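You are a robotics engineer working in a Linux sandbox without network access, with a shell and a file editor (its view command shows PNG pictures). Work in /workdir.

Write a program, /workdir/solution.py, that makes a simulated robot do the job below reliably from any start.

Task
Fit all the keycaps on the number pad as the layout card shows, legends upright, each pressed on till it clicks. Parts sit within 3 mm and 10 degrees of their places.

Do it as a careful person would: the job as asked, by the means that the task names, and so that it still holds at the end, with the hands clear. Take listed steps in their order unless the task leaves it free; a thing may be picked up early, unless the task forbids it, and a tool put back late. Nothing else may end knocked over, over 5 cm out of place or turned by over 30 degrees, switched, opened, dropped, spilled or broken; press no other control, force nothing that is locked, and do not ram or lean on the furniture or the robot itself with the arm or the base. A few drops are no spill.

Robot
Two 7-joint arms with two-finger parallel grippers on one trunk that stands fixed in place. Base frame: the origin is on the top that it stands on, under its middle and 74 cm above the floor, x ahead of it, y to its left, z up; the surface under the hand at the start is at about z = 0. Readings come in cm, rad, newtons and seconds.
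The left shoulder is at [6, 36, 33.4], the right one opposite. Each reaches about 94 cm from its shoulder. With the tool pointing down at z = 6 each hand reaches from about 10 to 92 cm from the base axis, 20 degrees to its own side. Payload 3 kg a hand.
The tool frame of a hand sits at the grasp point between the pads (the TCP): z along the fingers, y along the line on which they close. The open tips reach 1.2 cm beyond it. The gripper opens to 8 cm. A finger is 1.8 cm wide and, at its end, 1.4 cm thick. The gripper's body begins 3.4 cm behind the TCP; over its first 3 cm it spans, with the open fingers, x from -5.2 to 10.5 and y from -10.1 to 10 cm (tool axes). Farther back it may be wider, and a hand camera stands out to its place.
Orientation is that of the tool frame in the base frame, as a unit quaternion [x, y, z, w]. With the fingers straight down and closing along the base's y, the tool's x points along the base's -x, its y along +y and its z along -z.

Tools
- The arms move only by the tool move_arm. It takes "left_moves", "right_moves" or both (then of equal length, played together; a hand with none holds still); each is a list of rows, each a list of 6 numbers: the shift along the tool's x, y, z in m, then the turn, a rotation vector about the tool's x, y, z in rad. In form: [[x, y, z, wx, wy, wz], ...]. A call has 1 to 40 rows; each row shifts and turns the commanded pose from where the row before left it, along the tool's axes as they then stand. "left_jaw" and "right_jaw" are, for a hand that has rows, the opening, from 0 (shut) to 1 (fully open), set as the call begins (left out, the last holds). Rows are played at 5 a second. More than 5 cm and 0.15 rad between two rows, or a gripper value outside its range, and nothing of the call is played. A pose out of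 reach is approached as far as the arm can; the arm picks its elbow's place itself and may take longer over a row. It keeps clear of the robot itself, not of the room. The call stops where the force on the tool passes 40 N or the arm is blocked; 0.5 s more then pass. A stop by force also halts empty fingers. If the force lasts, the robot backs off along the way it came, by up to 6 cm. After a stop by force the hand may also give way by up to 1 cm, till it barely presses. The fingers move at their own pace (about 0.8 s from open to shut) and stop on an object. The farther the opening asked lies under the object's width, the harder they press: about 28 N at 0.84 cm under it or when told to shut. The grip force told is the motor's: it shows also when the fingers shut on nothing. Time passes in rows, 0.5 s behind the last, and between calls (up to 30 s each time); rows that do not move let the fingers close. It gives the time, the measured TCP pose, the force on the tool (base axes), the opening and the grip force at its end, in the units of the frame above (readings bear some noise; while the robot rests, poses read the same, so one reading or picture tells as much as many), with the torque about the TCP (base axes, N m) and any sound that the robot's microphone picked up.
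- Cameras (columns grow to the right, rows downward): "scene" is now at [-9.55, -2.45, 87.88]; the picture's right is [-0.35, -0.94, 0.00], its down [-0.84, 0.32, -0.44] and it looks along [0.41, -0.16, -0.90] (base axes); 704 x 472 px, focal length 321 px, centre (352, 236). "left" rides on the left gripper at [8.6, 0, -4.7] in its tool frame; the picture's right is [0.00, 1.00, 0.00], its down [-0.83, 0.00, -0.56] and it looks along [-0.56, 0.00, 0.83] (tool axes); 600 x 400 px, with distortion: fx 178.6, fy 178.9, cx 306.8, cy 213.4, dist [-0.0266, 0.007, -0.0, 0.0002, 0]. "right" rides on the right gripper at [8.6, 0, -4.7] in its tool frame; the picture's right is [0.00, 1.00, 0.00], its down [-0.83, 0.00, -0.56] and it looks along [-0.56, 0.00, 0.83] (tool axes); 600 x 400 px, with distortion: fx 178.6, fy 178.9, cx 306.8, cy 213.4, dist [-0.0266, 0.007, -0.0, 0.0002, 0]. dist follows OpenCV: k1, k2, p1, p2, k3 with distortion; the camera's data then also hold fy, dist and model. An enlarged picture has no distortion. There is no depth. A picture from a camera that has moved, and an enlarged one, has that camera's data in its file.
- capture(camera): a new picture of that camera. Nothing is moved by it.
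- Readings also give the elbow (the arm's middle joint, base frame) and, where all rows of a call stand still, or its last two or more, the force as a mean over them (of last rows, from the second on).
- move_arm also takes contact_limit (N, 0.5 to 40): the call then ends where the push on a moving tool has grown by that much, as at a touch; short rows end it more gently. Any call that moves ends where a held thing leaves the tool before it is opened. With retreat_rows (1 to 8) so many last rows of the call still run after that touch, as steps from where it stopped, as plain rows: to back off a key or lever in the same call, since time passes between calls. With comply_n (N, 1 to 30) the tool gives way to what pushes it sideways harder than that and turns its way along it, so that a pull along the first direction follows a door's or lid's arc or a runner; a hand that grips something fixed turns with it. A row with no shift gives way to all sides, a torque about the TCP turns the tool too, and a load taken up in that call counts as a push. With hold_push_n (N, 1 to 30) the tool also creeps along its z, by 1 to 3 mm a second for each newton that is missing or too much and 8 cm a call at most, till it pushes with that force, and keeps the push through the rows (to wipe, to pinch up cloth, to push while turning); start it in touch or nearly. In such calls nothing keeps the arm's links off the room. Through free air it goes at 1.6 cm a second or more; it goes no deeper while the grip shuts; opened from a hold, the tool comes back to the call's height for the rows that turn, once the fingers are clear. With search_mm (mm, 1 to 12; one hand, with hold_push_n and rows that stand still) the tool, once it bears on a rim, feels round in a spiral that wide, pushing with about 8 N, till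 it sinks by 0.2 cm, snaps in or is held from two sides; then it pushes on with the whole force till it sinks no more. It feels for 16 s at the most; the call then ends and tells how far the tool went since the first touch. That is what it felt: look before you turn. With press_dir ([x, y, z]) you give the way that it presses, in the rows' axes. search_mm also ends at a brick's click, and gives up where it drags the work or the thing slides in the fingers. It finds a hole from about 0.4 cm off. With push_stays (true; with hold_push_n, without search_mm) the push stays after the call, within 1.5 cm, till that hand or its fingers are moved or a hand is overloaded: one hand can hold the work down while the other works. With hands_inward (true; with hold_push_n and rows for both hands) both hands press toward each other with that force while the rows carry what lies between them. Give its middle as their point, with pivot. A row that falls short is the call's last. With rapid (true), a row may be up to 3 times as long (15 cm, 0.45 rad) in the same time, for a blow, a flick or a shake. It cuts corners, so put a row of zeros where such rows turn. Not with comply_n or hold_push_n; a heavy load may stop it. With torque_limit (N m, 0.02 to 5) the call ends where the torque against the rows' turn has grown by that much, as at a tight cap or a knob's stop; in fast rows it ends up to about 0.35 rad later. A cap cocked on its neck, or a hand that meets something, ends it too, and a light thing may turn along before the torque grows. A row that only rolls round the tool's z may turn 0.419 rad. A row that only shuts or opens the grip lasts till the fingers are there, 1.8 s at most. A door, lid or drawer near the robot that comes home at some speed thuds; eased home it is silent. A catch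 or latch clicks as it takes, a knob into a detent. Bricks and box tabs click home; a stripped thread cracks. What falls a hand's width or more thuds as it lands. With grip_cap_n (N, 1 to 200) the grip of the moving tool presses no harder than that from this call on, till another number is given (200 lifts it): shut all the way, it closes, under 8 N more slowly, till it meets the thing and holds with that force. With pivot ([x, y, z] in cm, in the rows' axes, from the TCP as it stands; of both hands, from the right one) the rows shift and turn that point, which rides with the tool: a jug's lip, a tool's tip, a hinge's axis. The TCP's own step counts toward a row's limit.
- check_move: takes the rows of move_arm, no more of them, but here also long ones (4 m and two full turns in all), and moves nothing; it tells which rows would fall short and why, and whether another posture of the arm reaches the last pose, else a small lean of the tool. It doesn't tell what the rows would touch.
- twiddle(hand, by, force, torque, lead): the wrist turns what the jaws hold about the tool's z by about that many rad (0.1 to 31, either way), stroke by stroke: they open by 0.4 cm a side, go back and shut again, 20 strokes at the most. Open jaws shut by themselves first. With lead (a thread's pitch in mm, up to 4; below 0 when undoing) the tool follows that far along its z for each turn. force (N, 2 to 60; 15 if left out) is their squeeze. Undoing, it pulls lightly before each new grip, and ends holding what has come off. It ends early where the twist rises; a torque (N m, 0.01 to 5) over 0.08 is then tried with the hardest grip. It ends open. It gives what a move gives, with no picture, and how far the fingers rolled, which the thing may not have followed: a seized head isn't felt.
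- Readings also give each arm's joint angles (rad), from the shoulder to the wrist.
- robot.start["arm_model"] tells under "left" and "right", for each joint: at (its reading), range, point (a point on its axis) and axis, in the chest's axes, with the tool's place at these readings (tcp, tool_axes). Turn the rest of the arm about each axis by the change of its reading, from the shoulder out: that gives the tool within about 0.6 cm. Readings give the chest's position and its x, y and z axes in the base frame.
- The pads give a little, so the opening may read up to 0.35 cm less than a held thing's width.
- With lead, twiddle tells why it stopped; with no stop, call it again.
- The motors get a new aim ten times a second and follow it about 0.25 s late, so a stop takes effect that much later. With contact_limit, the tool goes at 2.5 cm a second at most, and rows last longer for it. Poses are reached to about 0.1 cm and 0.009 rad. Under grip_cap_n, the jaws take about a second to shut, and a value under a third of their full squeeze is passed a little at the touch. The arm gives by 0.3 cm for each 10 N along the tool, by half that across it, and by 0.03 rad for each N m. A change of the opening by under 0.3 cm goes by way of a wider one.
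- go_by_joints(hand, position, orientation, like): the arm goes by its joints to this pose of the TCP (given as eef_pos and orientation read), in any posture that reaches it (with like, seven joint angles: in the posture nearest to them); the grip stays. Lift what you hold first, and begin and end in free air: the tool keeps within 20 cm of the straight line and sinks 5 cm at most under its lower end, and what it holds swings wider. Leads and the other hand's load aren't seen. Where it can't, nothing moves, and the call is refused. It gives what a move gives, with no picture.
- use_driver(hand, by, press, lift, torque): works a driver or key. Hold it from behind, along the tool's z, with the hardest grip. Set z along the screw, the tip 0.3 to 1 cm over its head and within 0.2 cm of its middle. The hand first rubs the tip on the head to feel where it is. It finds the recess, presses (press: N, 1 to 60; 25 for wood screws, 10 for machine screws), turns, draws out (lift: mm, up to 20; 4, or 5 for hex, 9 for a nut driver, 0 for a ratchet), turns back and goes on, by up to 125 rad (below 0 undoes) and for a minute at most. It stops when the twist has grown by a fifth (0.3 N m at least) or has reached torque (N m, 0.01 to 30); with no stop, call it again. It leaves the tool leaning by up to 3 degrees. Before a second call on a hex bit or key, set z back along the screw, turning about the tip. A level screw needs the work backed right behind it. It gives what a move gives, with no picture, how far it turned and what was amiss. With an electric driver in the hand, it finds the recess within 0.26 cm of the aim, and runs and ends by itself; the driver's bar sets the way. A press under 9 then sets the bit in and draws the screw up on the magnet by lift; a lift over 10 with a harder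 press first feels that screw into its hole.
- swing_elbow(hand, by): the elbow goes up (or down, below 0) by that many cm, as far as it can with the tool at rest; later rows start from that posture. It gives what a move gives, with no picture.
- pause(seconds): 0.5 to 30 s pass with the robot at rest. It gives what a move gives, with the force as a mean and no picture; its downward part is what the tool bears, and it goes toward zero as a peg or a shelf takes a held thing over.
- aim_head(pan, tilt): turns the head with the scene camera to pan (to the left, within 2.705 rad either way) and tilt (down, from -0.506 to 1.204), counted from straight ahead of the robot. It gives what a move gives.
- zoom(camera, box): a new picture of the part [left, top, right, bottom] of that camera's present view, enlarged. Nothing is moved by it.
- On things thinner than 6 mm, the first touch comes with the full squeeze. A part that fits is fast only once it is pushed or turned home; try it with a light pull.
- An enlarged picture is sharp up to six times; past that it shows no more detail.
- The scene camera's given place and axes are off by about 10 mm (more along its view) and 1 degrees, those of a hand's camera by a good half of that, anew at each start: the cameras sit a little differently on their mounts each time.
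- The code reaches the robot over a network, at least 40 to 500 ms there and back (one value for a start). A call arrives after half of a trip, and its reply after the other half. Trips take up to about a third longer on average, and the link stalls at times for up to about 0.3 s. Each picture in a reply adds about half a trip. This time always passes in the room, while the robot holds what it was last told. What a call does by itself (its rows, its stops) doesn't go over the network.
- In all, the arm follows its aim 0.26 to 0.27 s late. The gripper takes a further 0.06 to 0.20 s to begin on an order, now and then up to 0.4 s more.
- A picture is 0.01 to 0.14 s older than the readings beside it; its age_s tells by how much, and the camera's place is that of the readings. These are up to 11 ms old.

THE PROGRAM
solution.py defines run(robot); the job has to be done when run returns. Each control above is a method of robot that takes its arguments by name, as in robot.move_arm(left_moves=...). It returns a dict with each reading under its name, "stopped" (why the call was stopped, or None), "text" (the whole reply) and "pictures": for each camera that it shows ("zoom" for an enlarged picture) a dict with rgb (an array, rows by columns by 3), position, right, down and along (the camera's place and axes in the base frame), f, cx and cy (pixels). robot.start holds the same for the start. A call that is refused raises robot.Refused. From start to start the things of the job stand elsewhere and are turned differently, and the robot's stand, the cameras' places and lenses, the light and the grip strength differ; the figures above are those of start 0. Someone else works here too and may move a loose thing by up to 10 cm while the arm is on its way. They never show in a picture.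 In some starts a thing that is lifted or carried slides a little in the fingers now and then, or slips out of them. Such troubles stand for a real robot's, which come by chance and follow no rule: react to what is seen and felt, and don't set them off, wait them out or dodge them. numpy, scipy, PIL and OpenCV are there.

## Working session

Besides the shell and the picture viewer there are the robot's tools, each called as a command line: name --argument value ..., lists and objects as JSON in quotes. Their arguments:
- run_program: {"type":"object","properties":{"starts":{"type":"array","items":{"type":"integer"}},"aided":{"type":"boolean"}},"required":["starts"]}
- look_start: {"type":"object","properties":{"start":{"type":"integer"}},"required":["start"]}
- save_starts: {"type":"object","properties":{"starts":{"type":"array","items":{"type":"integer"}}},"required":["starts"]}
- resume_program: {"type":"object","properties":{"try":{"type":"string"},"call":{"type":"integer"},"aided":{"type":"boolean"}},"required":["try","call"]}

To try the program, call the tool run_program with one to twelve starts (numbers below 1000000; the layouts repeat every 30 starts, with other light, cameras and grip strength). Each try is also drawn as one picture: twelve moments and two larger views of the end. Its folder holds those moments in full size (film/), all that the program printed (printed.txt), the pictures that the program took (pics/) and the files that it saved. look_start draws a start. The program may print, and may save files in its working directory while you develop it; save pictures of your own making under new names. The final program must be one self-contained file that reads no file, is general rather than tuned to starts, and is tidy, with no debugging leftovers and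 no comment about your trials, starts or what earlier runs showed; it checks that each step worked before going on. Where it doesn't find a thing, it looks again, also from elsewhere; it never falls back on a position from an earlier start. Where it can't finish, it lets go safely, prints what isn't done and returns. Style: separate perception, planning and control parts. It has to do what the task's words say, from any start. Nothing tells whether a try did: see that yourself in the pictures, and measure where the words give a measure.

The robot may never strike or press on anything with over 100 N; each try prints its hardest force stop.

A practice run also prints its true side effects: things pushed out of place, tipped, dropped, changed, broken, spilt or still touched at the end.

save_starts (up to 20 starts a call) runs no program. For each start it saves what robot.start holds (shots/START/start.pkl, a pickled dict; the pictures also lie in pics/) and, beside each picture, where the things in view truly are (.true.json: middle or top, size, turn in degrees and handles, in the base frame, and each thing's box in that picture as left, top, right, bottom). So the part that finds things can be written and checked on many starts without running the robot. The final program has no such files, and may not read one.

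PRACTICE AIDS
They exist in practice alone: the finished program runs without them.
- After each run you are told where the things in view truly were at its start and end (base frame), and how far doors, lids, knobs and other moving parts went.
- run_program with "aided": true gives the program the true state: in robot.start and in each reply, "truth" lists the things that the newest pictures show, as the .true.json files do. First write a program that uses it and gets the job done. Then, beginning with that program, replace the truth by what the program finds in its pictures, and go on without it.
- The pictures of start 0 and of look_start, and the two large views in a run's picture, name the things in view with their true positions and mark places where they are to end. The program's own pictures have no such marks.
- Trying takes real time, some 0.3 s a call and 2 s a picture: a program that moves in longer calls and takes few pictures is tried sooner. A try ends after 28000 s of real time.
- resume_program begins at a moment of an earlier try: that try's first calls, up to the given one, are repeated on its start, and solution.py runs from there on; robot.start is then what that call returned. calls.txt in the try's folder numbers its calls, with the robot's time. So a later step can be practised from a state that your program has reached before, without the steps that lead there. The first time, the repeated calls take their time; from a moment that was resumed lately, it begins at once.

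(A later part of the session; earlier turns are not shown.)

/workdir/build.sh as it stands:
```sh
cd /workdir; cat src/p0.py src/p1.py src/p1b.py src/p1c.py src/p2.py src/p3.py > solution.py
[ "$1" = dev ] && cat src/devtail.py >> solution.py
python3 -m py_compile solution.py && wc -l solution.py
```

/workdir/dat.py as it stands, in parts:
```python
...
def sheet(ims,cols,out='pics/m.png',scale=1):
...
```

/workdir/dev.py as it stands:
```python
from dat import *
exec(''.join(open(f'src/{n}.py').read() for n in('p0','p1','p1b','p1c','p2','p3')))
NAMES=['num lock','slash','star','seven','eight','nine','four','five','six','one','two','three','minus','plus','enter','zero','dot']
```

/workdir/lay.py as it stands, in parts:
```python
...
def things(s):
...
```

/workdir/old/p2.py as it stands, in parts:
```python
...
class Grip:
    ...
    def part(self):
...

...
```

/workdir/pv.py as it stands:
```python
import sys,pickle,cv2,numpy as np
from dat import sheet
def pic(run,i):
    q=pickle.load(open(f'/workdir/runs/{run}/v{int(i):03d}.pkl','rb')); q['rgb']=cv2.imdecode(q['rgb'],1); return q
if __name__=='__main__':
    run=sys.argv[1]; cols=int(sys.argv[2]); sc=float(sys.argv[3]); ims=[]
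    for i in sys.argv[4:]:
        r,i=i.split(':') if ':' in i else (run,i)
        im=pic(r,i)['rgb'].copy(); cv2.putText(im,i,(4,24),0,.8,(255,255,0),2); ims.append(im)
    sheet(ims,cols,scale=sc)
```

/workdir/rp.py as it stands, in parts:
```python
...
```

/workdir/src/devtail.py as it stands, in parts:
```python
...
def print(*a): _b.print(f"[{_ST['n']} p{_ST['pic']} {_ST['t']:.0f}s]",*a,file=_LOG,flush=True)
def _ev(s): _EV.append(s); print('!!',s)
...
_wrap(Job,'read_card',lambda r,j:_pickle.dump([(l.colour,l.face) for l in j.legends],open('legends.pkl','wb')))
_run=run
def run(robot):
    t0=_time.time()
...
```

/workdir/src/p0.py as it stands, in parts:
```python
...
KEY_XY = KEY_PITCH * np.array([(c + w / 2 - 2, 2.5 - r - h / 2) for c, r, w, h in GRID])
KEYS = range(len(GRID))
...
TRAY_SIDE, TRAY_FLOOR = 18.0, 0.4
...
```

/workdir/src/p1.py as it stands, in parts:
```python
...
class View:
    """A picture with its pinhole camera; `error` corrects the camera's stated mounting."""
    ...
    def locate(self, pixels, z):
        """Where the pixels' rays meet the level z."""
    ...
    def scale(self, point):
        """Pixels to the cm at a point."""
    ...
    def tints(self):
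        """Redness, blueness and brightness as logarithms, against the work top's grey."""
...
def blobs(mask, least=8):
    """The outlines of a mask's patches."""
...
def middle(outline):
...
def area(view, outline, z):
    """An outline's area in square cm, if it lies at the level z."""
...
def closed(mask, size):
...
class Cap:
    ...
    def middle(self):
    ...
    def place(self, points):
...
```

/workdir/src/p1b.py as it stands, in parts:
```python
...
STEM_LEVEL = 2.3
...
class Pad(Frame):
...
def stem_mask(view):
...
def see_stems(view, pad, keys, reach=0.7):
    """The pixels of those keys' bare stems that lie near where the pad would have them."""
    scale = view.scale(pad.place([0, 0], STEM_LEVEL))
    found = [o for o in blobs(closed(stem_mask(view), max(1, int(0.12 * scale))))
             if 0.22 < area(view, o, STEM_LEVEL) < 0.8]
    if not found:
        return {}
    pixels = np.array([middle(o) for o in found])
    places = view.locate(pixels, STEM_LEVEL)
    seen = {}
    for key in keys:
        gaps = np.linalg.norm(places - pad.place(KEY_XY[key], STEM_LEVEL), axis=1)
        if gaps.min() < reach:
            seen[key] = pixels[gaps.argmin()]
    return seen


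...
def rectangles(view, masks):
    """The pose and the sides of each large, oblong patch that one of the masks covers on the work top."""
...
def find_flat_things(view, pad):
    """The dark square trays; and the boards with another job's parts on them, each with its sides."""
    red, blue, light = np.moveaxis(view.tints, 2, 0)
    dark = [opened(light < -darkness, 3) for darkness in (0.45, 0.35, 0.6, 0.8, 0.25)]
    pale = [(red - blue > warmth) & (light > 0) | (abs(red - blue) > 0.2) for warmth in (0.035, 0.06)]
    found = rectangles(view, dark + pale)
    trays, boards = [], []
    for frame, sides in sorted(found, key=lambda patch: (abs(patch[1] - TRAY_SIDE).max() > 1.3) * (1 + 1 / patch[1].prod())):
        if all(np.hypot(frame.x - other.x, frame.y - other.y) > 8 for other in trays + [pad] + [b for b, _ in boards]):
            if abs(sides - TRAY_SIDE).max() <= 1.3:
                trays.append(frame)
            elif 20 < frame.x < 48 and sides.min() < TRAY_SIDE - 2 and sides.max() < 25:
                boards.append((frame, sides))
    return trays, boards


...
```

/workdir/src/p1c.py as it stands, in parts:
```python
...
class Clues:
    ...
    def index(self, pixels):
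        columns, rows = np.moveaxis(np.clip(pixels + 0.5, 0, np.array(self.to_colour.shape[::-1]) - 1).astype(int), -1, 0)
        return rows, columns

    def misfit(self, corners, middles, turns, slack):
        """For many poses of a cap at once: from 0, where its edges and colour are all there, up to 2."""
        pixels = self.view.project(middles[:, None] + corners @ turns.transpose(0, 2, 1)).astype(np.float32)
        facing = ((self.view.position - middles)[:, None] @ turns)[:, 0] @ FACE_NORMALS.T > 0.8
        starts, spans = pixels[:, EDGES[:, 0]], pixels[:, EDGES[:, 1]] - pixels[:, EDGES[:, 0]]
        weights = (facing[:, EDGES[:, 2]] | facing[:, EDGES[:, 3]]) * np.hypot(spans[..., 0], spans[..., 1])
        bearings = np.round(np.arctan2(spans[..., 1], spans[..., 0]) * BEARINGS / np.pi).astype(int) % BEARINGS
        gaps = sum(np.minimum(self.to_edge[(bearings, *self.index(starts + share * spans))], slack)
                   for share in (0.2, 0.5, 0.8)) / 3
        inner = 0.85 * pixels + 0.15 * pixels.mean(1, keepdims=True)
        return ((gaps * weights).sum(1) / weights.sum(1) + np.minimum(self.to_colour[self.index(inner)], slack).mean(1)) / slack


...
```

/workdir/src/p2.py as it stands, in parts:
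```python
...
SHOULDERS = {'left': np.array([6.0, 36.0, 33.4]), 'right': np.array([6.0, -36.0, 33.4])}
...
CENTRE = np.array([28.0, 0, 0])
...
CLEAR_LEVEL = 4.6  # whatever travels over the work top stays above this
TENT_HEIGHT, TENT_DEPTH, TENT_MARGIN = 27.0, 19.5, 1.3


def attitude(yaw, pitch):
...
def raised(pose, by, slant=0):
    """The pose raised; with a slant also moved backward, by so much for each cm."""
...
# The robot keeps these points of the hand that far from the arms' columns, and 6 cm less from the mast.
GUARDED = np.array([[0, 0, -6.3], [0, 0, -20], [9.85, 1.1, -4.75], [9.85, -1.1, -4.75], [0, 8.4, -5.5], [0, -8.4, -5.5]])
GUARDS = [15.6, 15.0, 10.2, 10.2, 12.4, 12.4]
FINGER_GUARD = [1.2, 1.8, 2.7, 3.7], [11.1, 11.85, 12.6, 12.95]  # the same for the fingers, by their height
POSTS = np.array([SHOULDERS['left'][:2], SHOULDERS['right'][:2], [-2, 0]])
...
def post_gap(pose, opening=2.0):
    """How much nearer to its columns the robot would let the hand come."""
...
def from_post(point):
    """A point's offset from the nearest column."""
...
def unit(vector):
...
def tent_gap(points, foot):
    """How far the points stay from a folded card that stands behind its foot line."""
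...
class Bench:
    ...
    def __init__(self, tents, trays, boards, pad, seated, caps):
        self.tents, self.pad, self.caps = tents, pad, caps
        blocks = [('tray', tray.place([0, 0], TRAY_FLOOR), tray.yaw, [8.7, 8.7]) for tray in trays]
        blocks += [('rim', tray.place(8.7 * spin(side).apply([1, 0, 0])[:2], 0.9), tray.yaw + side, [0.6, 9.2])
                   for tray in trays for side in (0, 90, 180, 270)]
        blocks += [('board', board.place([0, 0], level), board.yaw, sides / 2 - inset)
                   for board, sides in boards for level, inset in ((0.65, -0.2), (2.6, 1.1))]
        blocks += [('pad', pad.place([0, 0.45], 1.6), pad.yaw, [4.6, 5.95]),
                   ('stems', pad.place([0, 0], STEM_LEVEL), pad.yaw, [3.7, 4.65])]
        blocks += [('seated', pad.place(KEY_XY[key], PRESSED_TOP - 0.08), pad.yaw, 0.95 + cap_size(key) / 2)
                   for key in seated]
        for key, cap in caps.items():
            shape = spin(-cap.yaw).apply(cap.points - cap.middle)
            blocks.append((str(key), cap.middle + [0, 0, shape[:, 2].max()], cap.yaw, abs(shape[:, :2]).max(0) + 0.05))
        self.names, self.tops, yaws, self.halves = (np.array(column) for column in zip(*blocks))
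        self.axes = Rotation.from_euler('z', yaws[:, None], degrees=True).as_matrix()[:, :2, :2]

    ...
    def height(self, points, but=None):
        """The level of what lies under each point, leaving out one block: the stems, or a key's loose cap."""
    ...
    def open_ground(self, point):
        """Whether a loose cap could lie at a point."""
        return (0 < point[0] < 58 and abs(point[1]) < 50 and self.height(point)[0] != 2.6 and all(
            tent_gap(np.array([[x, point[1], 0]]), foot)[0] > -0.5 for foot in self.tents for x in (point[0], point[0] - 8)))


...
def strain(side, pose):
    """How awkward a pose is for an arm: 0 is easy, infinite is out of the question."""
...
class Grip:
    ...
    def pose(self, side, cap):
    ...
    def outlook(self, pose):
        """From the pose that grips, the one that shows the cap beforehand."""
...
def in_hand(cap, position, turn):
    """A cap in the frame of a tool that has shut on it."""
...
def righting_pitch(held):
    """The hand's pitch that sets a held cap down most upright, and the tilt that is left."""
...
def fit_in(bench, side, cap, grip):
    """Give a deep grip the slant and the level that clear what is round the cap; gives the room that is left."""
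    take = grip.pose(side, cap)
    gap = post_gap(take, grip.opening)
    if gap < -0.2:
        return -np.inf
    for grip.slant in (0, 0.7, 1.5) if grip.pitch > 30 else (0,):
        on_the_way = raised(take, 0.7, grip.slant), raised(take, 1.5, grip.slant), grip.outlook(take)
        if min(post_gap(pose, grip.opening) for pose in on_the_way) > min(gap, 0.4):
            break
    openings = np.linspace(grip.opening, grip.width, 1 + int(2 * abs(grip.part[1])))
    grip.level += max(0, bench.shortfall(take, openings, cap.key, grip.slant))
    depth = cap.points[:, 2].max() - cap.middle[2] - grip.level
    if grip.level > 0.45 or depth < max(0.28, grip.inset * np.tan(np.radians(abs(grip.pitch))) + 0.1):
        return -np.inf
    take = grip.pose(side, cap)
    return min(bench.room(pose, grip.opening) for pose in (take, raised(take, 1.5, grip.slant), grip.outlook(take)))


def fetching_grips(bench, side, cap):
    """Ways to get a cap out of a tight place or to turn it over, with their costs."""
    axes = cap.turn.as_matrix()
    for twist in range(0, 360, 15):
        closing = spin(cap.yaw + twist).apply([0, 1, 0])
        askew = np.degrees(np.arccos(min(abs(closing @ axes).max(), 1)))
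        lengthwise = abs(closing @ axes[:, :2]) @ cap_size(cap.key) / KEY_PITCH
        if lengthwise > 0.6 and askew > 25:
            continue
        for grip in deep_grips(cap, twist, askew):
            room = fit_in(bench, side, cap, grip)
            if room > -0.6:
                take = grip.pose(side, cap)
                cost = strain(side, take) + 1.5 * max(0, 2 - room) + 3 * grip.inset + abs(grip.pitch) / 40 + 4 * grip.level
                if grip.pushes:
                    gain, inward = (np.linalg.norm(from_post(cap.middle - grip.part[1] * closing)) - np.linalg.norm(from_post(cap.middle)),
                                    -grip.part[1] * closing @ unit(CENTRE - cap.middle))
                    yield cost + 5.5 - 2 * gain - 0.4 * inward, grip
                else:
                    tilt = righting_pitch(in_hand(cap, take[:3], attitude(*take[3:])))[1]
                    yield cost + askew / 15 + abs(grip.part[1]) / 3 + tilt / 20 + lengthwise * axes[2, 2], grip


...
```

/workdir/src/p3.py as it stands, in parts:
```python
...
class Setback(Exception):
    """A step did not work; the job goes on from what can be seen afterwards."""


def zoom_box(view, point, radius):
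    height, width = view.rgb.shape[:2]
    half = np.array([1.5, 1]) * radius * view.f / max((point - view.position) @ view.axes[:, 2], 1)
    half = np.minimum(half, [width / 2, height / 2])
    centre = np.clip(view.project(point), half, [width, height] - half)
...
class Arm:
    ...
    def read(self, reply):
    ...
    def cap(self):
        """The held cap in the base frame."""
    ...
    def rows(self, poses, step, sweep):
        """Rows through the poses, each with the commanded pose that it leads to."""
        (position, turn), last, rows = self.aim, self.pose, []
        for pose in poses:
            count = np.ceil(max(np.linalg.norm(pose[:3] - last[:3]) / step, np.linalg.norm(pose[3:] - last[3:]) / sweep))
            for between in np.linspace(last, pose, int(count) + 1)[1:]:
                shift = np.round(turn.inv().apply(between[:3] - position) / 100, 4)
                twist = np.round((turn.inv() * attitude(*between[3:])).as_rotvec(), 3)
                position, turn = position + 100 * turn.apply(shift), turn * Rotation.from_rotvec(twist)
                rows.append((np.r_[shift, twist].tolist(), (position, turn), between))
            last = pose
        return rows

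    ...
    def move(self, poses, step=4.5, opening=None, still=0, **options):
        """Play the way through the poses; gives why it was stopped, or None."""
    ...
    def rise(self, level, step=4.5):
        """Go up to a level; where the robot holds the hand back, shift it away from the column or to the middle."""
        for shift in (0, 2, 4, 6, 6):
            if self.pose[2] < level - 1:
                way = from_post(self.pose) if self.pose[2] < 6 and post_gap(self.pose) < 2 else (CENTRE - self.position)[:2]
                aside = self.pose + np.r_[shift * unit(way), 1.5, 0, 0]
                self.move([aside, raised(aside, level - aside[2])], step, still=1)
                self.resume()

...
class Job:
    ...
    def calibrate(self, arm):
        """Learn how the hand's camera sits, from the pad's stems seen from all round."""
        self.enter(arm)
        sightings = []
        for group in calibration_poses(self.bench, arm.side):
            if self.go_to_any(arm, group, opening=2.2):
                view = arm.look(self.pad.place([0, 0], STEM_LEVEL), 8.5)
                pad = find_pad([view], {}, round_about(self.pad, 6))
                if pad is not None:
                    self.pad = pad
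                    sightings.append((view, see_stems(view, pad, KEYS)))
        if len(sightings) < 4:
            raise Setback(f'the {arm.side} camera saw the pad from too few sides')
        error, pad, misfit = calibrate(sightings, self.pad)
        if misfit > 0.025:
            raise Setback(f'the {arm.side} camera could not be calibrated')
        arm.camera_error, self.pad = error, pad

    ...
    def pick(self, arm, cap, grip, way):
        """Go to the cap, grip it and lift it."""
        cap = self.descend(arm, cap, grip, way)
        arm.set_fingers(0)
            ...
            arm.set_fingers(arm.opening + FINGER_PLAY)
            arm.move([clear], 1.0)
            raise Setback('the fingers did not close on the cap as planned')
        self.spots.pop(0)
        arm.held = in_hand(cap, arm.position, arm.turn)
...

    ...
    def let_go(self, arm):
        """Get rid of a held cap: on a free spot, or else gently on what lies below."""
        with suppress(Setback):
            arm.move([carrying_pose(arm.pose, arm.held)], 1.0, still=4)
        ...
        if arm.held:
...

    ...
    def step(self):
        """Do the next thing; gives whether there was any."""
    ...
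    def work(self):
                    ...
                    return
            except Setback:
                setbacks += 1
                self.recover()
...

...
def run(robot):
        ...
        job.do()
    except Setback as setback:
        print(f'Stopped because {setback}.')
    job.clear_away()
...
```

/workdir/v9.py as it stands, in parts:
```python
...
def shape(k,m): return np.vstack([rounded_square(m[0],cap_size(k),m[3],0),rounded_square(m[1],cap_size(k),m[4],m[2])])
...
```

```bash
cd /workdir && cat > v32.py <<'E'
from dev import *
from pv import pic
import sys,glob,re,os
done=set()
for d in sorted(glob.glob('runs/*_start*'),reverse=True):
    s=int(d.split('start')[1])
    if s in done or not os.path.exists(d+'/log.txt'): continue
    L=open(d+'/log.txt').read()
    m=re.findall(r'p(\d+) \d+s\] calibrated (\d+) .*Pad\(x=([-\d.]+), y=([-\d.]+), yaw=([-\d.]+)\)',L)
    if len(m)<2: continue
    done.add(s); out=[]
    for p,n,x,y,yaw in m[:2]:
        pad=Pad(float(x),float(y),float(yaw)); A=[];P=[];G=[];B=[]
        for i in range(int(p)-int(n)+1,int(p)+1):
            v=View(pic(d[5:],i)); scale=v.scale(pad.place([0,0],STEM_LEVEL))
            for o in blobs(closed(stem_mask(v), max(1, int(0.12 * scale)))):
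                if np.linalg.norm(v.locate(middle(o),STEM_LEVEL)-pad.place(KEY_XY,STEM_LEVEL),axis=1).min()<1:
                    A.append(area(v,o,STEM_LEVEL)); x,y,w,h=cv2.boundingRect(o); P.append(v.tints[y:y+h,x:x+w,0].max()); 
                    c=middle(o).astype(int); B.append(v.tints[c[1],c[0],1])
            G.append(np.median(v.rgb))
        out.append(f'n{len(A)} area {np.round(np.percentile(A,[2,50,98]),2)} peak {np.round(np.percentile(P,[2,50]),2)} blue {np.round(np.percentile(B,[2,98]),2)} grey {np.median(G):.0f}')
    print(s,' | '.join(out),flush=True)
E
python3 v32.py
```

```text
9 n119 area [0.22 0.27 0.32] peak [0.66 1.15] blue [-0.04 -0.  ] grey 90 | n119 area [0.25 0.29 0.31] peak [0.81 1.22] blue [-0.06  0.02] grey 88
20 n120 area [0.13 0.22 0.24] peak [0.57 0.94] blue [-0.05  0.  ] grey 92 | n119 area [0.2  0.27 0.3 ] peak [0.65 1.14] blue [-0.05 -0.  ] grey 86
17 n120 area [0.22 0.29 0.34] peak [0.67 1.05] blue [-0.07 -0.01] grey 96 | n120 area [0.26 0.31 0.34] peak [0.7  1.19] blue [-0.07  0.  ] grey 95
14 n119 area [0.23 0.28 0.29] peak [0.93 1.23] blue [-0.07 -0.  ] grey 96 | n115 area [0.31 0.36 0.4 ] peak [0.87 1.23] blue [-0.1 -0. ] grey 89
13 n120 area [0.23 0.28 0.33] peak [0.66 1.09] blue [-0.07 -0.01] grey 105 | n119 area [0.21 0.25 0.27] peak [0.69 1.09] blue [-0.06 -0.01] grey 96
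27 n121 area [0.2  0.25 0.31] peak [0.63 1.12] blue [-0.11  0.01] grey 99 | n109 area [0.23 0.29 0.32] peak [0.69 1.08] blue [-0.1   0.01] grey 95
24 n120 area [0.14 0.3  0.39] peak [0.55 1.09] blue [-0.08 -0.01] grey 118 | n119 area [0.19 0.3  0.33] peak [0.6  1.15] blue [-0.08 -0.01] grey 115
21 n118 area [0.23 0.27 0.29] peak [0.79 1.17] blue [-0.08 -0.  ] grey 92 | n119 area [0.2  0.23 0.25] peak [0.75 1.04] blue [-0.06  0.  ] grey 95
5 n119 area [0.22 0.27 0.31] peak [0.81 1.2 ] blue [-0.05  0.  ] grey 105 | n119 area [0.19 0.24 0.26] peak [0.71 1.02] blue [-0.06  0.  ] grey 104
0 n122 area [0.12 0.25 0.28] peak [0.68 1.15] blue [-0.07  0.  ] grey 102 | n121 area [0.2  0.25 0.26] peak [0.83 1.03] blue [-0.06 -0.01] grey 109
```

```bash
cd /workdir && cat > v33.py <<'E'
from dev import *
from pv import pic
ims=[]
for r,i in (('038_start3',27),('038_start3',18),('038_start20',20),('038_start14',27)):
    v=View(pic(r,i)); m=stem_mask(v); ys,xs=np.nonzero(m); cx,cy=int(np.median(xs)),int(np.median(ys))
    im=v.rgb.copy(); 
    a=im[max(cy-80,0):cy+80,cx-100:cx+100]; t=np.clip(v.tints[...,0]*200,0,255).astype(np.uint8)[max(cy-80,0):cy+80,cx-100:cx+100]
    b=np.dstack([t,t,t]); b[m[max(cy-80,0):cy+80,cx-100:cx+100],2]=0
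    ims.append(cv2.resize(np.vstack([a,b]),(400,640),interpolation=cv2.INTER_NEAREST))
sheet(ims,4,scale=0.8)
E
python3 v33.py
```

```text
(no output)
```

View /workdir/pics/m.png

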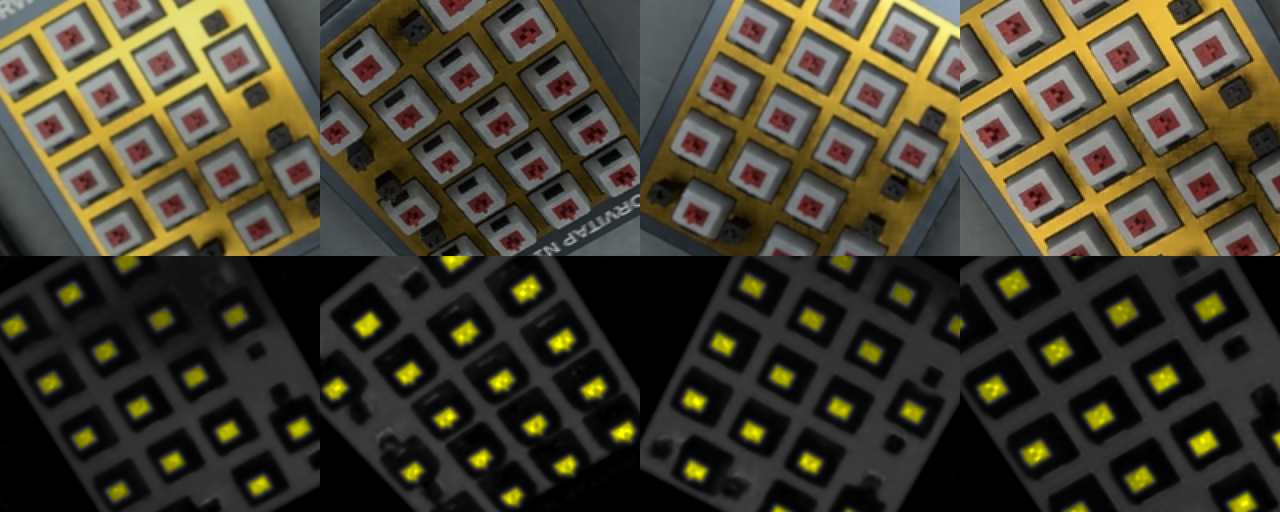

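```bash
cd /workdir && grep -v "stray\|lower\|track\|shows" runs/038_start14/log.txt | cut -c1-200 | sed -n 5,70p
```

```text
[78 p29 98s] calibrated 7 [0.054, -0.234, 1.683, -0.003, 0.003, -0.005, 0.0] 0.0054 Pad(x=27.358637711493095, y=8.510949042745326, yaw=-89.92553524870098)
[78 p29 98s] inspect [3.6, 22.3, 0.8] ['eight']
[100 p30 104s]   still missing []
[100 p30 104s] fetch right eight [4.1, 22.0, 0.6] 78 tilt 0 (135, 41, 2.45, -0.2, [-0.9, -2.33], 0.7, 'push')
[103 p30 104s]   refused
[103 p30 104s] fetch right eight [4.1, 22.0, 0.6] 78 tilt 0 (135, 43, 2.45, -0.2, [-0.9, -2.33], 0.7, 'push')
[104 p30 104s]   refused
[104 p30 104s] fetch right eight [4.1, 22.0, 0.6] 78 tilt 0 (135, 32, 2.45, -0.2, [-0.9, -2.33], 0.7, 'push')
[108 p30 104s]   refused
[108 p30 104s] fetch right eight [4.1, 22.0, 0.6] 78 tilt 0 (150, 36, 2.38, -0.2, [-0.9, -2.36], 0, 'push')
[109 p30 104s]   refused
[109 p30 104s] fetch right eight [4.1, 22.0, 0.6] 78 tilt 0 (150, 32, 2.38, -0.2, [-0.9, -2.36], 0, 'push')
[110 p30 104s]   refused
[110 p30 104s] fetch right eight [4.1, 22.0, 0.6] 78 tilt 0 (150, 41, 2.38, -0.2, [-0.9, -2.36], 0, 'push')
[113 p31 115s]   sight [4.16, 22.01, 0.0] 78.3 ('err', [-0.04, 0.01, -0.03], 0.3, 'tilt', 0)
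[119 p31 128s]   enter right
[123 p31 139s] inspect [5.9, 20.4, 0.4] ['eight']
[126 p32 142s]   still missing []
[126 p32 142s] fetch right eight [5.8, 20.8, 0.6] 72 tilt 0 (0, -14, 1.8, -0.1, [0.71, 0.0], 0, '')
[129 p33 152s]   sight [5.85, 20.83, 0.0] 71.9 ('err', [0.05, 0.03, -0.03], -0.1, 'tilt', 0)
[134 p33 161s]   held [0.8, 0.0, 1.71] opening 1.52
[138 p33 169s]   release [16.08, 12.82, -0.01] tilt 0 off [-13.18, 3.36, -2.25] opening 1.52
[141 p33 173s]   enter right
[143 p33 177s] inspect [16.1, 12.8, 0.6] ['eight']
[146 p34 180s]   still missing []
[146 p34 180s] seat right eight [16.1, 12.8, 0.6] 61 tilt 0 (90, 15, 1.4, 0.17, [-0.7, 0.0], 0, '')
[149 p35 184s]   sight [16.12, 12.87, 0.0] 61.0 ('err', [0.02, 0.07, -0.03], -0.0, 'tilt', 0)
[154 p35 192s]   held [-1.0, 0.0, 1.92] opening 1.42
[162 p36 204s]   release [29.31, 9.45, 2.42] tilt 1 off [-0.01, -0.01, 0.18] opening 1.42
[172 p37 220s] inspect [17.0, 34.3, 0.8] ['slash']
[175 p38 222s]   still missing []
[175 p38 222s]   enter left
[183 p38 247s] fetch left slash [17.3, 33.9, 0.6] -18 tilt 0 (330, 51, 2.38, -0.2, [-0.65, -2.36], 1.5, 'push')
[186 p39 256s]   sight [17.3, 33.9, 0.0] -17.8 ('err', [-0.0, 0.0, -0.03], 0.2, 'tilt', 0)
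[192 p39 270s]   enter left
[194 p39 276s] inspect [19.0, 35.5, 0.4] ['slash']
[197 p40 280s]   still missing []
[197 p40 280s] fetch left slash [18.1, 35.3, 0.6] -20 tilt 0 (330, 51, 2.38, -0.2, [-0.65, -2.36], 1.5, 'push')
[200 p41 291s]   sight [18.12, 35.3, 0.0] -20.3 ('err', [-0.08, 0.0, -0.03], -0.3, 'tilt', 0)
[203 p41 297s] !! setback: a finger met something
[204 p41 299s]   enter left
[206 p41 303s] inspect [18.1, 35.3, 0.6] ['slash']
[209 p42 306s]   still missing []
[209 p42 306s] fetch left slash [18.1, 35.3, 0.6] -20 tilt 0 (330, 47, 2.38, -0.2, [-0.63, -2.36], 1.5, 'push')
[212 p43 317s]   sight [18.13, 35.29, 0.0] -19.9 ('err', [-0.07, -0.01, -0.03], 0.1, 'tilt', 0)
[215 p43 322s] !! setback: a finger met something
[216 p43 324s]   enter left
[218 p43 329s] inspect [18.1, 35.3, 0.6] ['slash']
[221 p44 332s]   still missing []
[221 p44 332s] fetch left slash [18.1, 35.3, 0.6] -20 tilt 0 (330, 43, 2.38, -0.2, [-0.61, -2.36], 1.5, 'push')
[224 p45 342s]   sight [18.15, 35.3, 0.0] -19.8 ('err', [-0.05, 0.0, -0.03], 0.2, 'tilt', 0)
[229 p45 356s]   enter left
[231 p45 360s] inspect [20.0, 36.8, 0.4] ['slash']
[234 p46 364s]   still missing []
[234 p46 364s] fetch left slash [19.3, 36.7, 0.6] -27 tilt 0 (0, 43, 1.8, -0.16, [-0.9, -2.65], 0, '')
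[237 p47 374s]   sight [19.3, 36.63, 0.0] -26.3 ('err', [-0.1, 0.03, -0.03], -0.3, 'tilt', 0)
[241 p47 385s]   held [-1.04, 0.0, 1.5] opening 1.56
[245 p47 395s]   release [16.02, 12.89, 0.26] tilt 0 off [-15.21, 3.43, -1.98] opening 1.44
[248 p47 400s]   enter left
[250 p47 404s] inspect [16.0, 12.8, 0.8] ['slash']
[253 p48 407s]   still missing []
[253 p48 407s] seat left slash [16.0, 12.8, 0.6] -60 tilt 0 (0, 15, 1.4, 0.17, [-0.7, 0.0], 0, '')
[256 p49 408s]   sight [16.0, 12.82, 0.0] -60.0 ('err', [-0.1, 0.02, -0.03], -0.0, 'tilt', 0)
[264 p49 420s]   held [-0.82, -0.0, 1.94] opening 1.37
[271 p50 428s]   release [31.24, 9.49, 2.49] tilt 0 off [0.06, -0.01, 0.25] opening 1.37
[283 p51 445s] hard ['slash', 'eight'] left []
```

```bash
cd /workdir && python3 rp.py 038_start17 76-90; grep -v "stray\|lower\|track\|shows" runs/038_start17/log.txt | cut -c1-200 | sed -n 1,16p; grep -A14 -e "--- 82 " runs/038_start17/replies.txt
```

```text
76 check_move {'right_moves': 2} every row is in reach
77 right: 9, right_jaw: 0.275 | pos: [25.56 2.52 11.04] force: [-1.1 0.2 -0.3] opening: 2.21 gripper_force: 0.0
78 zoom camera: right, box: [171, 112, 452, 299] | 
79 check_move {'right_moves': 5} every row is in reach
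80 right: 29 | pos: [25.24 36.04 10.12] force: [0.9 0.0 0.1] opening: 2.21 gripper_force: 0.0
81 zoom camera: right, box: [230, 94, 378, 193] | 
82 right: 8 | pos: [25.24 36.06 10.36] force: [0.8 -0.1 1.4] opening: 2.21 gripper_force: 0.0
83 right: 8 | pos: [25.43 34.04 23.08] force: [-0.7 -0.1 -0.4] opening: 2.21 gripper_force: 0.3 right hand out of reach approached as far as the arm can: row 4 (row 4: the arm would meet the other arm; short by 1.9 cm and 0.0 rad)
84 right: 5 | pos: [25.67 29.98 37.66] force: [1.1 -0.6 -0.2] opening: 2.21 gripper_force: 0.1
85 go_by_joints hand: right, position: [33.9724485721799, -0.750289066 | pos: [33.94 -0.76 40.03] force: [-0.1 0.6 0.0] opening: 2.21 gripper_force: 0.0
86 go_by_joints hand: right, position: [51.0, -36.0, 40.0], orientatio | pos: [50.99 -36.04 40.0] force: [0.1 0.2 0.6] opening: 2.21 gripper_force: 0.0
87 go_by_joints hand: right, position: [28.67980607127886, -80.5603680 | pos: [28.56 -80.58 40.0] force: [-0.4 0.0 -1.0] opening: 2.21 gripper_force: 0.1
88 go_by_joints hand: right, position: [-31.32928828538536, -80.390587 | pos: [-31.36 -80.38 40.01] force: [-0.3 -0.9 -0.2] opening: 2.21 gripper_force: 0.0
89 go_by_joints hand: left, position: [28.67980607127886, 80.560368003 | pos: [28.59 80.58 39.99] force: [0.0 -0.1 0.1] opening: 2.23 gripper_force: 0.0
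90 go_by_joints hand: left, position: [51.0, 36.0, 40.0], orientation: | pos: [51.01 36.09 40.02] force: [0.3 0.3 0.2] opening: 2.23 gripper_force: 0.1
[25 p15 22s] survey Pad(x=27.999999999999993, y=1.4000000000006025, yaw=-90) 17 trays 2 boards 2 tents [[[46.6, -16.3], [48.7, 23.7]], [[55.7, 32.1], [55.7, 73.6]]] areas []
[25 p15 22s]   enter left
[49 p22 61s] calibrated 7 [0.282, -0.158, 0.431, -0.006, -0.003, -0.0, -0.0] 0.0062 Pad(x=27.34849030880946, y=3.4991283704634273, yaw=-89.9574527562171)
[49 p22 61s]   enter right
[78 p29 108s] calibrated 7 [0.149, 0.311, 0.748, -0.005, 0.003, -0.0, -0.0] 0.0053 Pad(x=27.35172201684611, y=3.5026058250701695, yaw=-90.10288654301434)
[78 p29 108s] inspect [18.2, 36.0, 0.8] ['num lock']
[81 p30 116s]   still missing []
[81 p30 116s]   enter left
[82 p30 123s] !! STOP stopped in row 2 (left hand): the arm was blocked (arm near the other arm); the commanded 
[91 p30 146s] fetch left num lock [17.8, 35.8, 0.6] 34 tilt 0 (285, 43, 2.15, -0.16, [-0.61, -2.48], 1.5, 'push')
[94 p31 156s]   sight [17.8, 35.79, 0.0] 34.3 ('err', [0.0, -0.01, -0.03], 0.3, 'tilt', 0)
[98 p31 168s]   enter left
[100 p31 173s] inspect [19.4, 37.7, 0.4] ['num lock']
[104 p32 177s]   still missing []
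[104 p32 177s]   enter right
[112 p32 204s] fetch right num lock [19.3, 37.4, 0.6] 44 tilt 0 (285, 36, 2.15, 0.12, [-0.9, -2.48], 0.7, 'push')
--- 82 move_arm {'right_moves': 8}
t: 123.1
left_eef_pos: [-31.31, 80.36, 40.0]
left_orientation: [0.907, -0.421, 0.001, -0.001]
left_wrist_force: [-0.4, 0.2, -0.2]
left_moment: [0.02, -0.03, 0.03]
left_opening: 2.23
left_gripper_force: 0.1
left_joint angles: [-2.171, 0.059, -0.103, 1.819, 0.01, 1.265, -0.003]
left_elbow: [-0.5, 43.79, 64.73]
right_eef_pos: [25.24, 36.06, 10.36]
right_orientation: [-0.002, 0.991, 0.0, -0.131]
right_wrist_force: [0.8, -0.1, 1.4]
right_moment: [-0.03, -0.03, -0.01]
right_opening: 2.21
```

```bash
cd /workdir && python3 rp.py 038_start14 198-204 213-216 225-229; python3 pv.py 038_start14 3 0.7 38 40 41; python3 -c "
import lay
for k,v in lay.things(14).items():
    if 'keycap' not in k or 'slash' in k: print(k,{a:b for a,b in v.items() if a in('centre','size','yaw','top')})"
```

```text
198 check_move {'left_moves': 5} every row is in reach
199 left: 5, left_jaw: 0.9875 | pos: [21.92 34.35 5.9] force: [0.6 0.3 0.2] opening: 7.92 gripper_force: 0.0
200 zoom camera: left, box: [217, 209, 335, 288] | 
201 left: 4 | pos: [21.94 34.56 3.28] force: [-0.8 0.4 0.5] opening: 7.92 gripper_force: 0.1
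202 left: 14, contact_limit: 5 | pos: [20.91 35.72 2.21] force: [-0.6 -1.1 1.4] opening: 7.92 gripper_force: 0.1
203 left: 2 | pos: [21.83 34.49 3.21] force: [-0.3 0.3 0.6] opening: 7.92 gripper_force: 0.1
204 left: 7 | pos: [21.83 34.59 8.06] force: [0.6 0.1 0.1] opening: 7.92 gripper_force: 0.1
213 left: 4 | pos: [21.79 34.69 3.14] force: [-0.6 -0.1 -0.2] opening: 7.92 gripper_force: 0.0
214 left: 12, contact_limit: 5 | pos: [20.83 35.87 2.27] force: [-0.1 0.3 0.2] opening: 7.92 gripper_force: 0.0
215 left: 2 | pos: [21.8 34.46 3.44] force: [0.4 -0.3 0.8] opening: 7.92 gripper_force: 0.0
216 left: 7 | pos: [21.84 34.6 8.08] force: [-0.5 -0.3 0.2] opening: 7.92 gripper_force: 0.1
225 left: 4 | pos: [21.9 34.8 3.19] force: [-0.4 0.2 0.3] opening: 7.92 gripper_force: 0.1
226 left: 1 | pos: [21.79 34.81 3.36] force: [0.1 0.1 0.3] opening: 7.92 gripper_force: 0.1
227 left: 14, contact_limit: 5 | pos: [20.37 36.38 1.84] force: [0.3 0.3 -0.2] opening: 7.92 gripper_force: 0.1
228 left: 3, grip_cap_n: 8, left_jaw: 0.33479001724742685 | pos: [20.36 36.4 1.85] force: [1.0 0.6 0.3] opening: 2.82 gripper_force: 0.1
229 left: 7 | pos: [21.85 34.75 3.3] force: [-0.3 1.5 -0.5] opening: 2.79 gripper_force: 0.1
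number pad {'centre': [27.8, 8.5, 1.1], 'size': [9.0, 11.7, 2.2], 'yaw': -90.0}
slash keycap {'centre': [17.3, 33.9, 0.6], 'size': [1.8, 1.8, 1.2], 'yaw': -18.0}
```

View /workdir/pics/m.png

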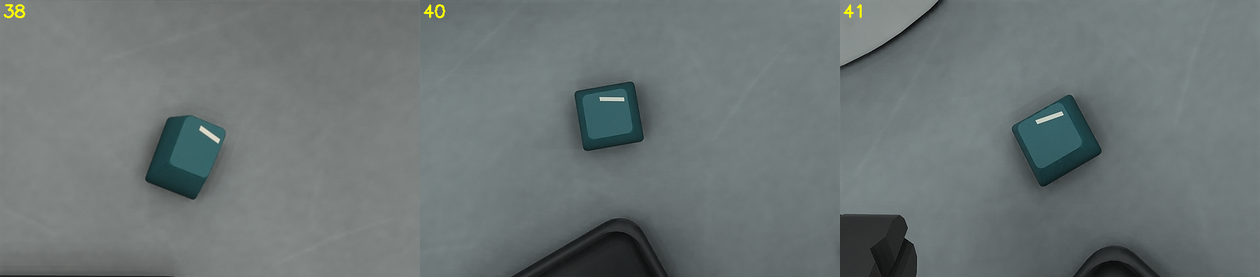

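```bash
cd /workdir && cp -r src old/src_038 && python3 - <<'E'
import re
def sub(f,a,b):
    s=open(f).read(); assert s.count(a)==1,(f,a,s.count(a)); open(f,'w').write(s.replace(a,b))
sub('src/p1b.py',"if 0.22 < area(view, o, STEM_LEVEL) < 0.8]","if 0.1 < area(view, o, STEM_LEVEL) < 0.8]")
sub('src/p3.py',"""                if pad is not None:
                    self.pad = pad
                    sightings.append((view, see_stems(view, pad, KEYS)))
""","""                stems = see_stems(view, pad, KEYS) if pad else {}
                if len(stems) >= 10:
                    self.pad = pad
                    sightings.append((view, stems))
""")
sub('src/p3.py',"""            arm.move([clear], 1.0)
            raise Setback('the fingers did not close""","""            arm.move([clear], 1.0)
            self.areas.insert(0, cap.position)
            raise Setback('the fingers did not close""")
sub('src/p3.py',"""        for shift in (0, 2, 4, 6, 6):
            if self.pose[2] < level - 1:
                way = from_post(self.pose) if self.pose[2] < 6 and post_gap(self.pose) < 2 else (CENTRE - self.position)[:2]
                aside = self.pose + np.r_[shift * unit(way), 1.5, 0, 0]
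""","""        to_other_arm = np.linalg.norm(self.pose[:2] - SHOULDERS[self.side][:2] * [1, -1])
        for shift in (8 * (to_other_arm < 24 and self.pose[2] > 7), 2, 4, 6, 6):
            if self.pose[2] < level - 1:
                hemmed_in = self.pose[2] < 6 and post_gap(self.pose) < 2
                way = from_post(self.pose) if hemmed_in else (CENTRE - self.position)[:2]
                aside = self.pose + np.r_[shift * unit(way), 1.5, 0, 0]
""")
sub('src/p2.py',"""    for grip.slant in (0, 0.7, 1.5) if grip.pitch > 30 else (0,):
        on_the_way = raised(take, 0.7, grip.slant), raised(take, 1.5, grip.slant), grip.outlook(take)
""","""    for slant in (0, 0.7, 1.5) if grip.pitch > 30 else (0,):
        grip.slant = slant
        on_the_way = raised(take, 0.7, slant), raised(take, 1.5, slant), grip.outlook(take)
""")
sub('src/p2.py',"""            if room > -0.6:
                take = grip.pose(side, cap)
                cost = strain(side, take) + 1.5 * max(0, 2 - room) + 3 * grip.inset + abs(grip.pitch) / 40 + 4 * grip.level
                if grip.pushes:
                    gain, inward = (np.linalg.norm(from_post(cap.middle - grip.part[1] * closing)) - np.linalg.norm(from_post(cap.middle)),
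                                    -grip.part[1] * closing @ unit(CENTRE - cap.middle))
                    yield cost + 5.5 - 2 * gain - 0.4 * inward, grip
                else:
                    tilt = righting_pitch(in_hand(cap, take[:3], attitude(*take[3:])))[1]
                    yield cost + askew / 15 + abs(grip.part[1]) / 3 + tilt / 20 + lengthwise * axes[2, 2], grip
""","""            if room <= -0.6:
                continue
            take = grip.pose(side, cap)
            cost = strain(side, take) + 1.5 * max(0, 2 - room) + 3 * grip.inset + abs(grip.pitch) / 40 + 4 * grip.level
            if grip.pushes:
                shift = -grip.part[1] * closing
                gain = np.linalg.norm(from_post(cap.middle + shift)) - np.linalg.norm(from_post(cap.middle))
                yield cost + 5.5 - 2 * gain - 0.4 * shift @ unit(CENTRE - cap.middle), grip
            else:
                tilt = righting_pitch(in_hand(cap, take[:3], attitude(*take[3:])))[1]
                yield cost + askew / 15 + abs(grip.part[1]) / 3 + tilt / 20 + lengthwise * axes[2, 2], grip
""")
E
awk 'length>120{print FILENAME": "FNR": "length}' src/p*.py; cat sm.py pl.py hl.sh
```

```text
src/p1b.py: 147: 125
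src/p1c.py: 38: 122
src/p1c.py: 51: 128
src/p2.py: 70: 121
src/p2.py: 171: 125
src/p3.py: 72: 121
import sys,re,glob,collections
for d in sorted(glob.glob(f'/workdir/runs/{sys.argv[1]}_start*')):
    L=open(d+'/log.txt').read().splitlines(); c=collections.Counter()
    for l in L:
        if '!!' in l: c[re.sub(r'stopped in row \d+ \(\w+ hand\): |setback: |\[.*\]|the (left|right) arm was ','',l.split('!! ')[1])[:38]]+=1
    n=lambda w:sum(('] '+w) in l for l in L)
    print(d.split('_')[-1],'seat',n('seat'),'fetch',n('fetch'),'ref',n('  refused'),'insp',n('inspect'),'scan',n('scan'),'surv',n('survey'),'|',L[-2][-60:] if len(L)>1 else '',L[-1].split('] ')[-1]); print('     ',dict(c))
import sys,re,glob
for d in sorted(glob.glob(f'/workdir/runs/{sys.argv[1]}_start*')):
    L=open(d+'/log.txt').read().splitlines(); good=[];bad=[]
    for i,l in enumerate(L):
        if '] seat ' in l: s=l; tw=re.search(r'tilt \d+ \((\d+),',l).group(1); lows=[]; held=None
        if ' held ' in l: held=l; lows=[]
        if 'lower 4' in l: lows.append(l)
        if ' release ' in l and 'shows' in L[min(i+1,len(L)-1)]:
            off=eval(re.search(r'off (\[.*?\])',l).group(1)); ok='shows True' in L[i+1]
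            (good if ok else bad).append((off[2],'True' in lows[-1]))
            if not ok: print(d[-7:],s.split('] ')[0],' '.join(s.split('] ')[1].split()[1:3]),tw,held.split('held')[1],'|',[x.split('lower 4')[1].strip() for x in lows],off,l[-4:])
    print(d[-7:],'good z',' '.join(f"{z:.2f}{'*'*t}" for z,t in sorted(good)))
for d in runs/$1_start*; do echo == $d; grep -vE "refused|calibrated|track|Not done|enter (l|r)|lower|still missing \[\]" $d/log.txt | sed 's/np.float64//g' | cut -c1-170 | awk '/fetch/{last=$0; n++; next} {if(last){print last, "("n")"; last=""; n=0}; print}' | grep -E "${2:-fetch|!!|hard|held|stray|scan}"; done
```

```bash
cd /workdir && python3 - <<'E'
def sub(f,a,b,n=1):
    s=open(f).read(); assert s.count(a)==n,(f,a,s.count(a)); open(f,'w').write(s.replace(a,b))
sub('src/p1b.py',"""    found = rectangles(view, dark + pale)
    trays, boards = [], []
    for frame, sides in sorted(found, key=lambda patch: (abs(patch[1] - TRAY_SIDE).max() > 1.3) * (1 + 1 / patch[1].prod())):
        if all(np.hypot(frame.x - other.x, frame.y - other.y) > 8 for other in trays + [pad] + [b for b, _ in boards]):
            if abs(sides - TRAY_SIDE).max() <= 1.3:
                trays.append(frame)
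""","""    found = [(abs(sides - TRAY_SIDE).max() <= 1.3, frame, sides) for frame, sides in rectangles(view, dark + pale)]
    trays, boards = [], []
    for is_tray, frame, sides in sorted(found, key=lambda patch: -np.inf if patch[0] else -patch[2].prod()):
        if all(np.hypot(frame.x - other.x, frame.y - other.y) > 8 for other in trays + [pad] + [b for b, _ in boards]):
            if is_tray:
                trays.append(frame)
""")
sub('src/p1c.py',"""        columns, rows = np.moveaxis(np.clip(pixels + 0.5, 0, np.array(self.to_colour.shape[::-1]) - 1).astype(int), -1, 0)
        return rows, columns
""","""        pixels = np.clip(pixels + 0.5, 0, np.array(self.to_colour.shape[::-1]) - 1).astype(int)
        return pixels[..., 1], pixels[..., 0]
""")
sub('src/p1c.py',"""        return ((gaps * weights).sum(1) / weights.sum(1) + np.minimum(self.to_colour[self.index(inner)], slack).mean(1)) / slack
""","""        off_colour = np.minimum(self.to_colour[self.index(inner)], slack).mean(1)
        return ((gaps * weights).sum(1) / weights.sum(1) + off_colour) / slack
""")
sub('src/p2.py',"""GUARDED = np.array([[0, 0, -6.3], [0, 0, -20], [9.85, 1.1, -4.75], [9.85, -1.1, -4.75], [0, 8.4, -5.5], [0, -8.4, -5.5]])
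""","""GUARDED = np.array([[0, 0, -6.3], [0, 0, -20], [9.85, 1.1, -4.75], [9.85, -1.1, -4.75],
                    [0, 8.4, -5.5], [0, -8.4, -5.5]])
""")
sub('src/p2.py',"""        return (0 < point[0] < 58 and abs(point[1]) < 50 and self.height(point)[0] != 2.6 and all(
            tent_gap(np.array([[x, point[1], 0]]), foot)[0] > -0.5 for foot in self.tents for x in (point[0], point[0] - 8)))
""","""        ground = np.array([[point[0], point[1], 0], [point[0] - 8, point[1], 0]])
        return (0 < point[0] < 58 and abs(point[1]) < 50 and self.height(point)[0] != BOARD_PARTS_TOP
                and all(tent_gap(ground, foot).min() > -0.5 for foot in self.tents))
""")
sub('src/p2.py',"((0.65, -0.2), (2.6, 1.1))]","((0.65, -0.2), (BOARD_PARTS_TOP, 1.1))]")
sub('src/p2.py',"TENT_HEIGHT, TENT_DEPTH, TENT_MARGIN = 27.0, 19.5, 1.3\n","TENT_HEIGHT, TENT_DEPTH, TENT_MARGIN = 27.0, 19.5, 1.3\nBOARD_PARTS_TOP = 2.6\n")
sub('src/p3.py',"""            count = np.ceil(max(np.linalg.norm(pose[:3] - last[:3]) / step, np.linalg.norm(pose[3:] - last[3:]) / sweep))
""","""            change = pose - last
            count = np.ceil(max(np.linalg.norm(change[:3]) / step, np.linalg.norm(change[3:]) / sweep))
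""")
sub('src/p3.py','''    """A step did not work; the job goes on from what can be seen afterwards."""

''','''    """A step did not work; the job goes on from what can be seen afterwards."""


# A fit to a picture that shows nothing usable fails like any other step.
TROUBLES = Setback, ValueError, cv2.error

''')
sub('src/p3.py',"with suppress(Setback):","with suppress(*TROUBLES):",5)
sub('src/p3.py',"            except Setback:\n","            except TROUBLES:\n")
sub('src/p3.py',"""    except Setback as setback:
        print(f'Stopped because {setback}.')""","""    except (*TROUBLES, robot.Refused) as trouble:
        print(f'Stopped: {trouble}.')""")
s=open('src/devtail.py').read()
s=s.replace("_run=run\n","""def _guard(name):
    o=getattr(Job,name)
    def f(*a):
        try: return o(*a)
        except (ValueError,cv2.error): _ev('EXC '+name); print(_tb.format_exc()); raise
    setattr(Job,name,f)
for _n in('step','survey','calibrate','let_go','take_stock','read_card'): _guard(_n)
_run=run
""")
open('src/devtail.py','w').write(s)
E
awk 'length>120{print FILENAME": "FNR": "length}' src/p*.py; sh build.sh dev
```

```text
1915 solution.py
```

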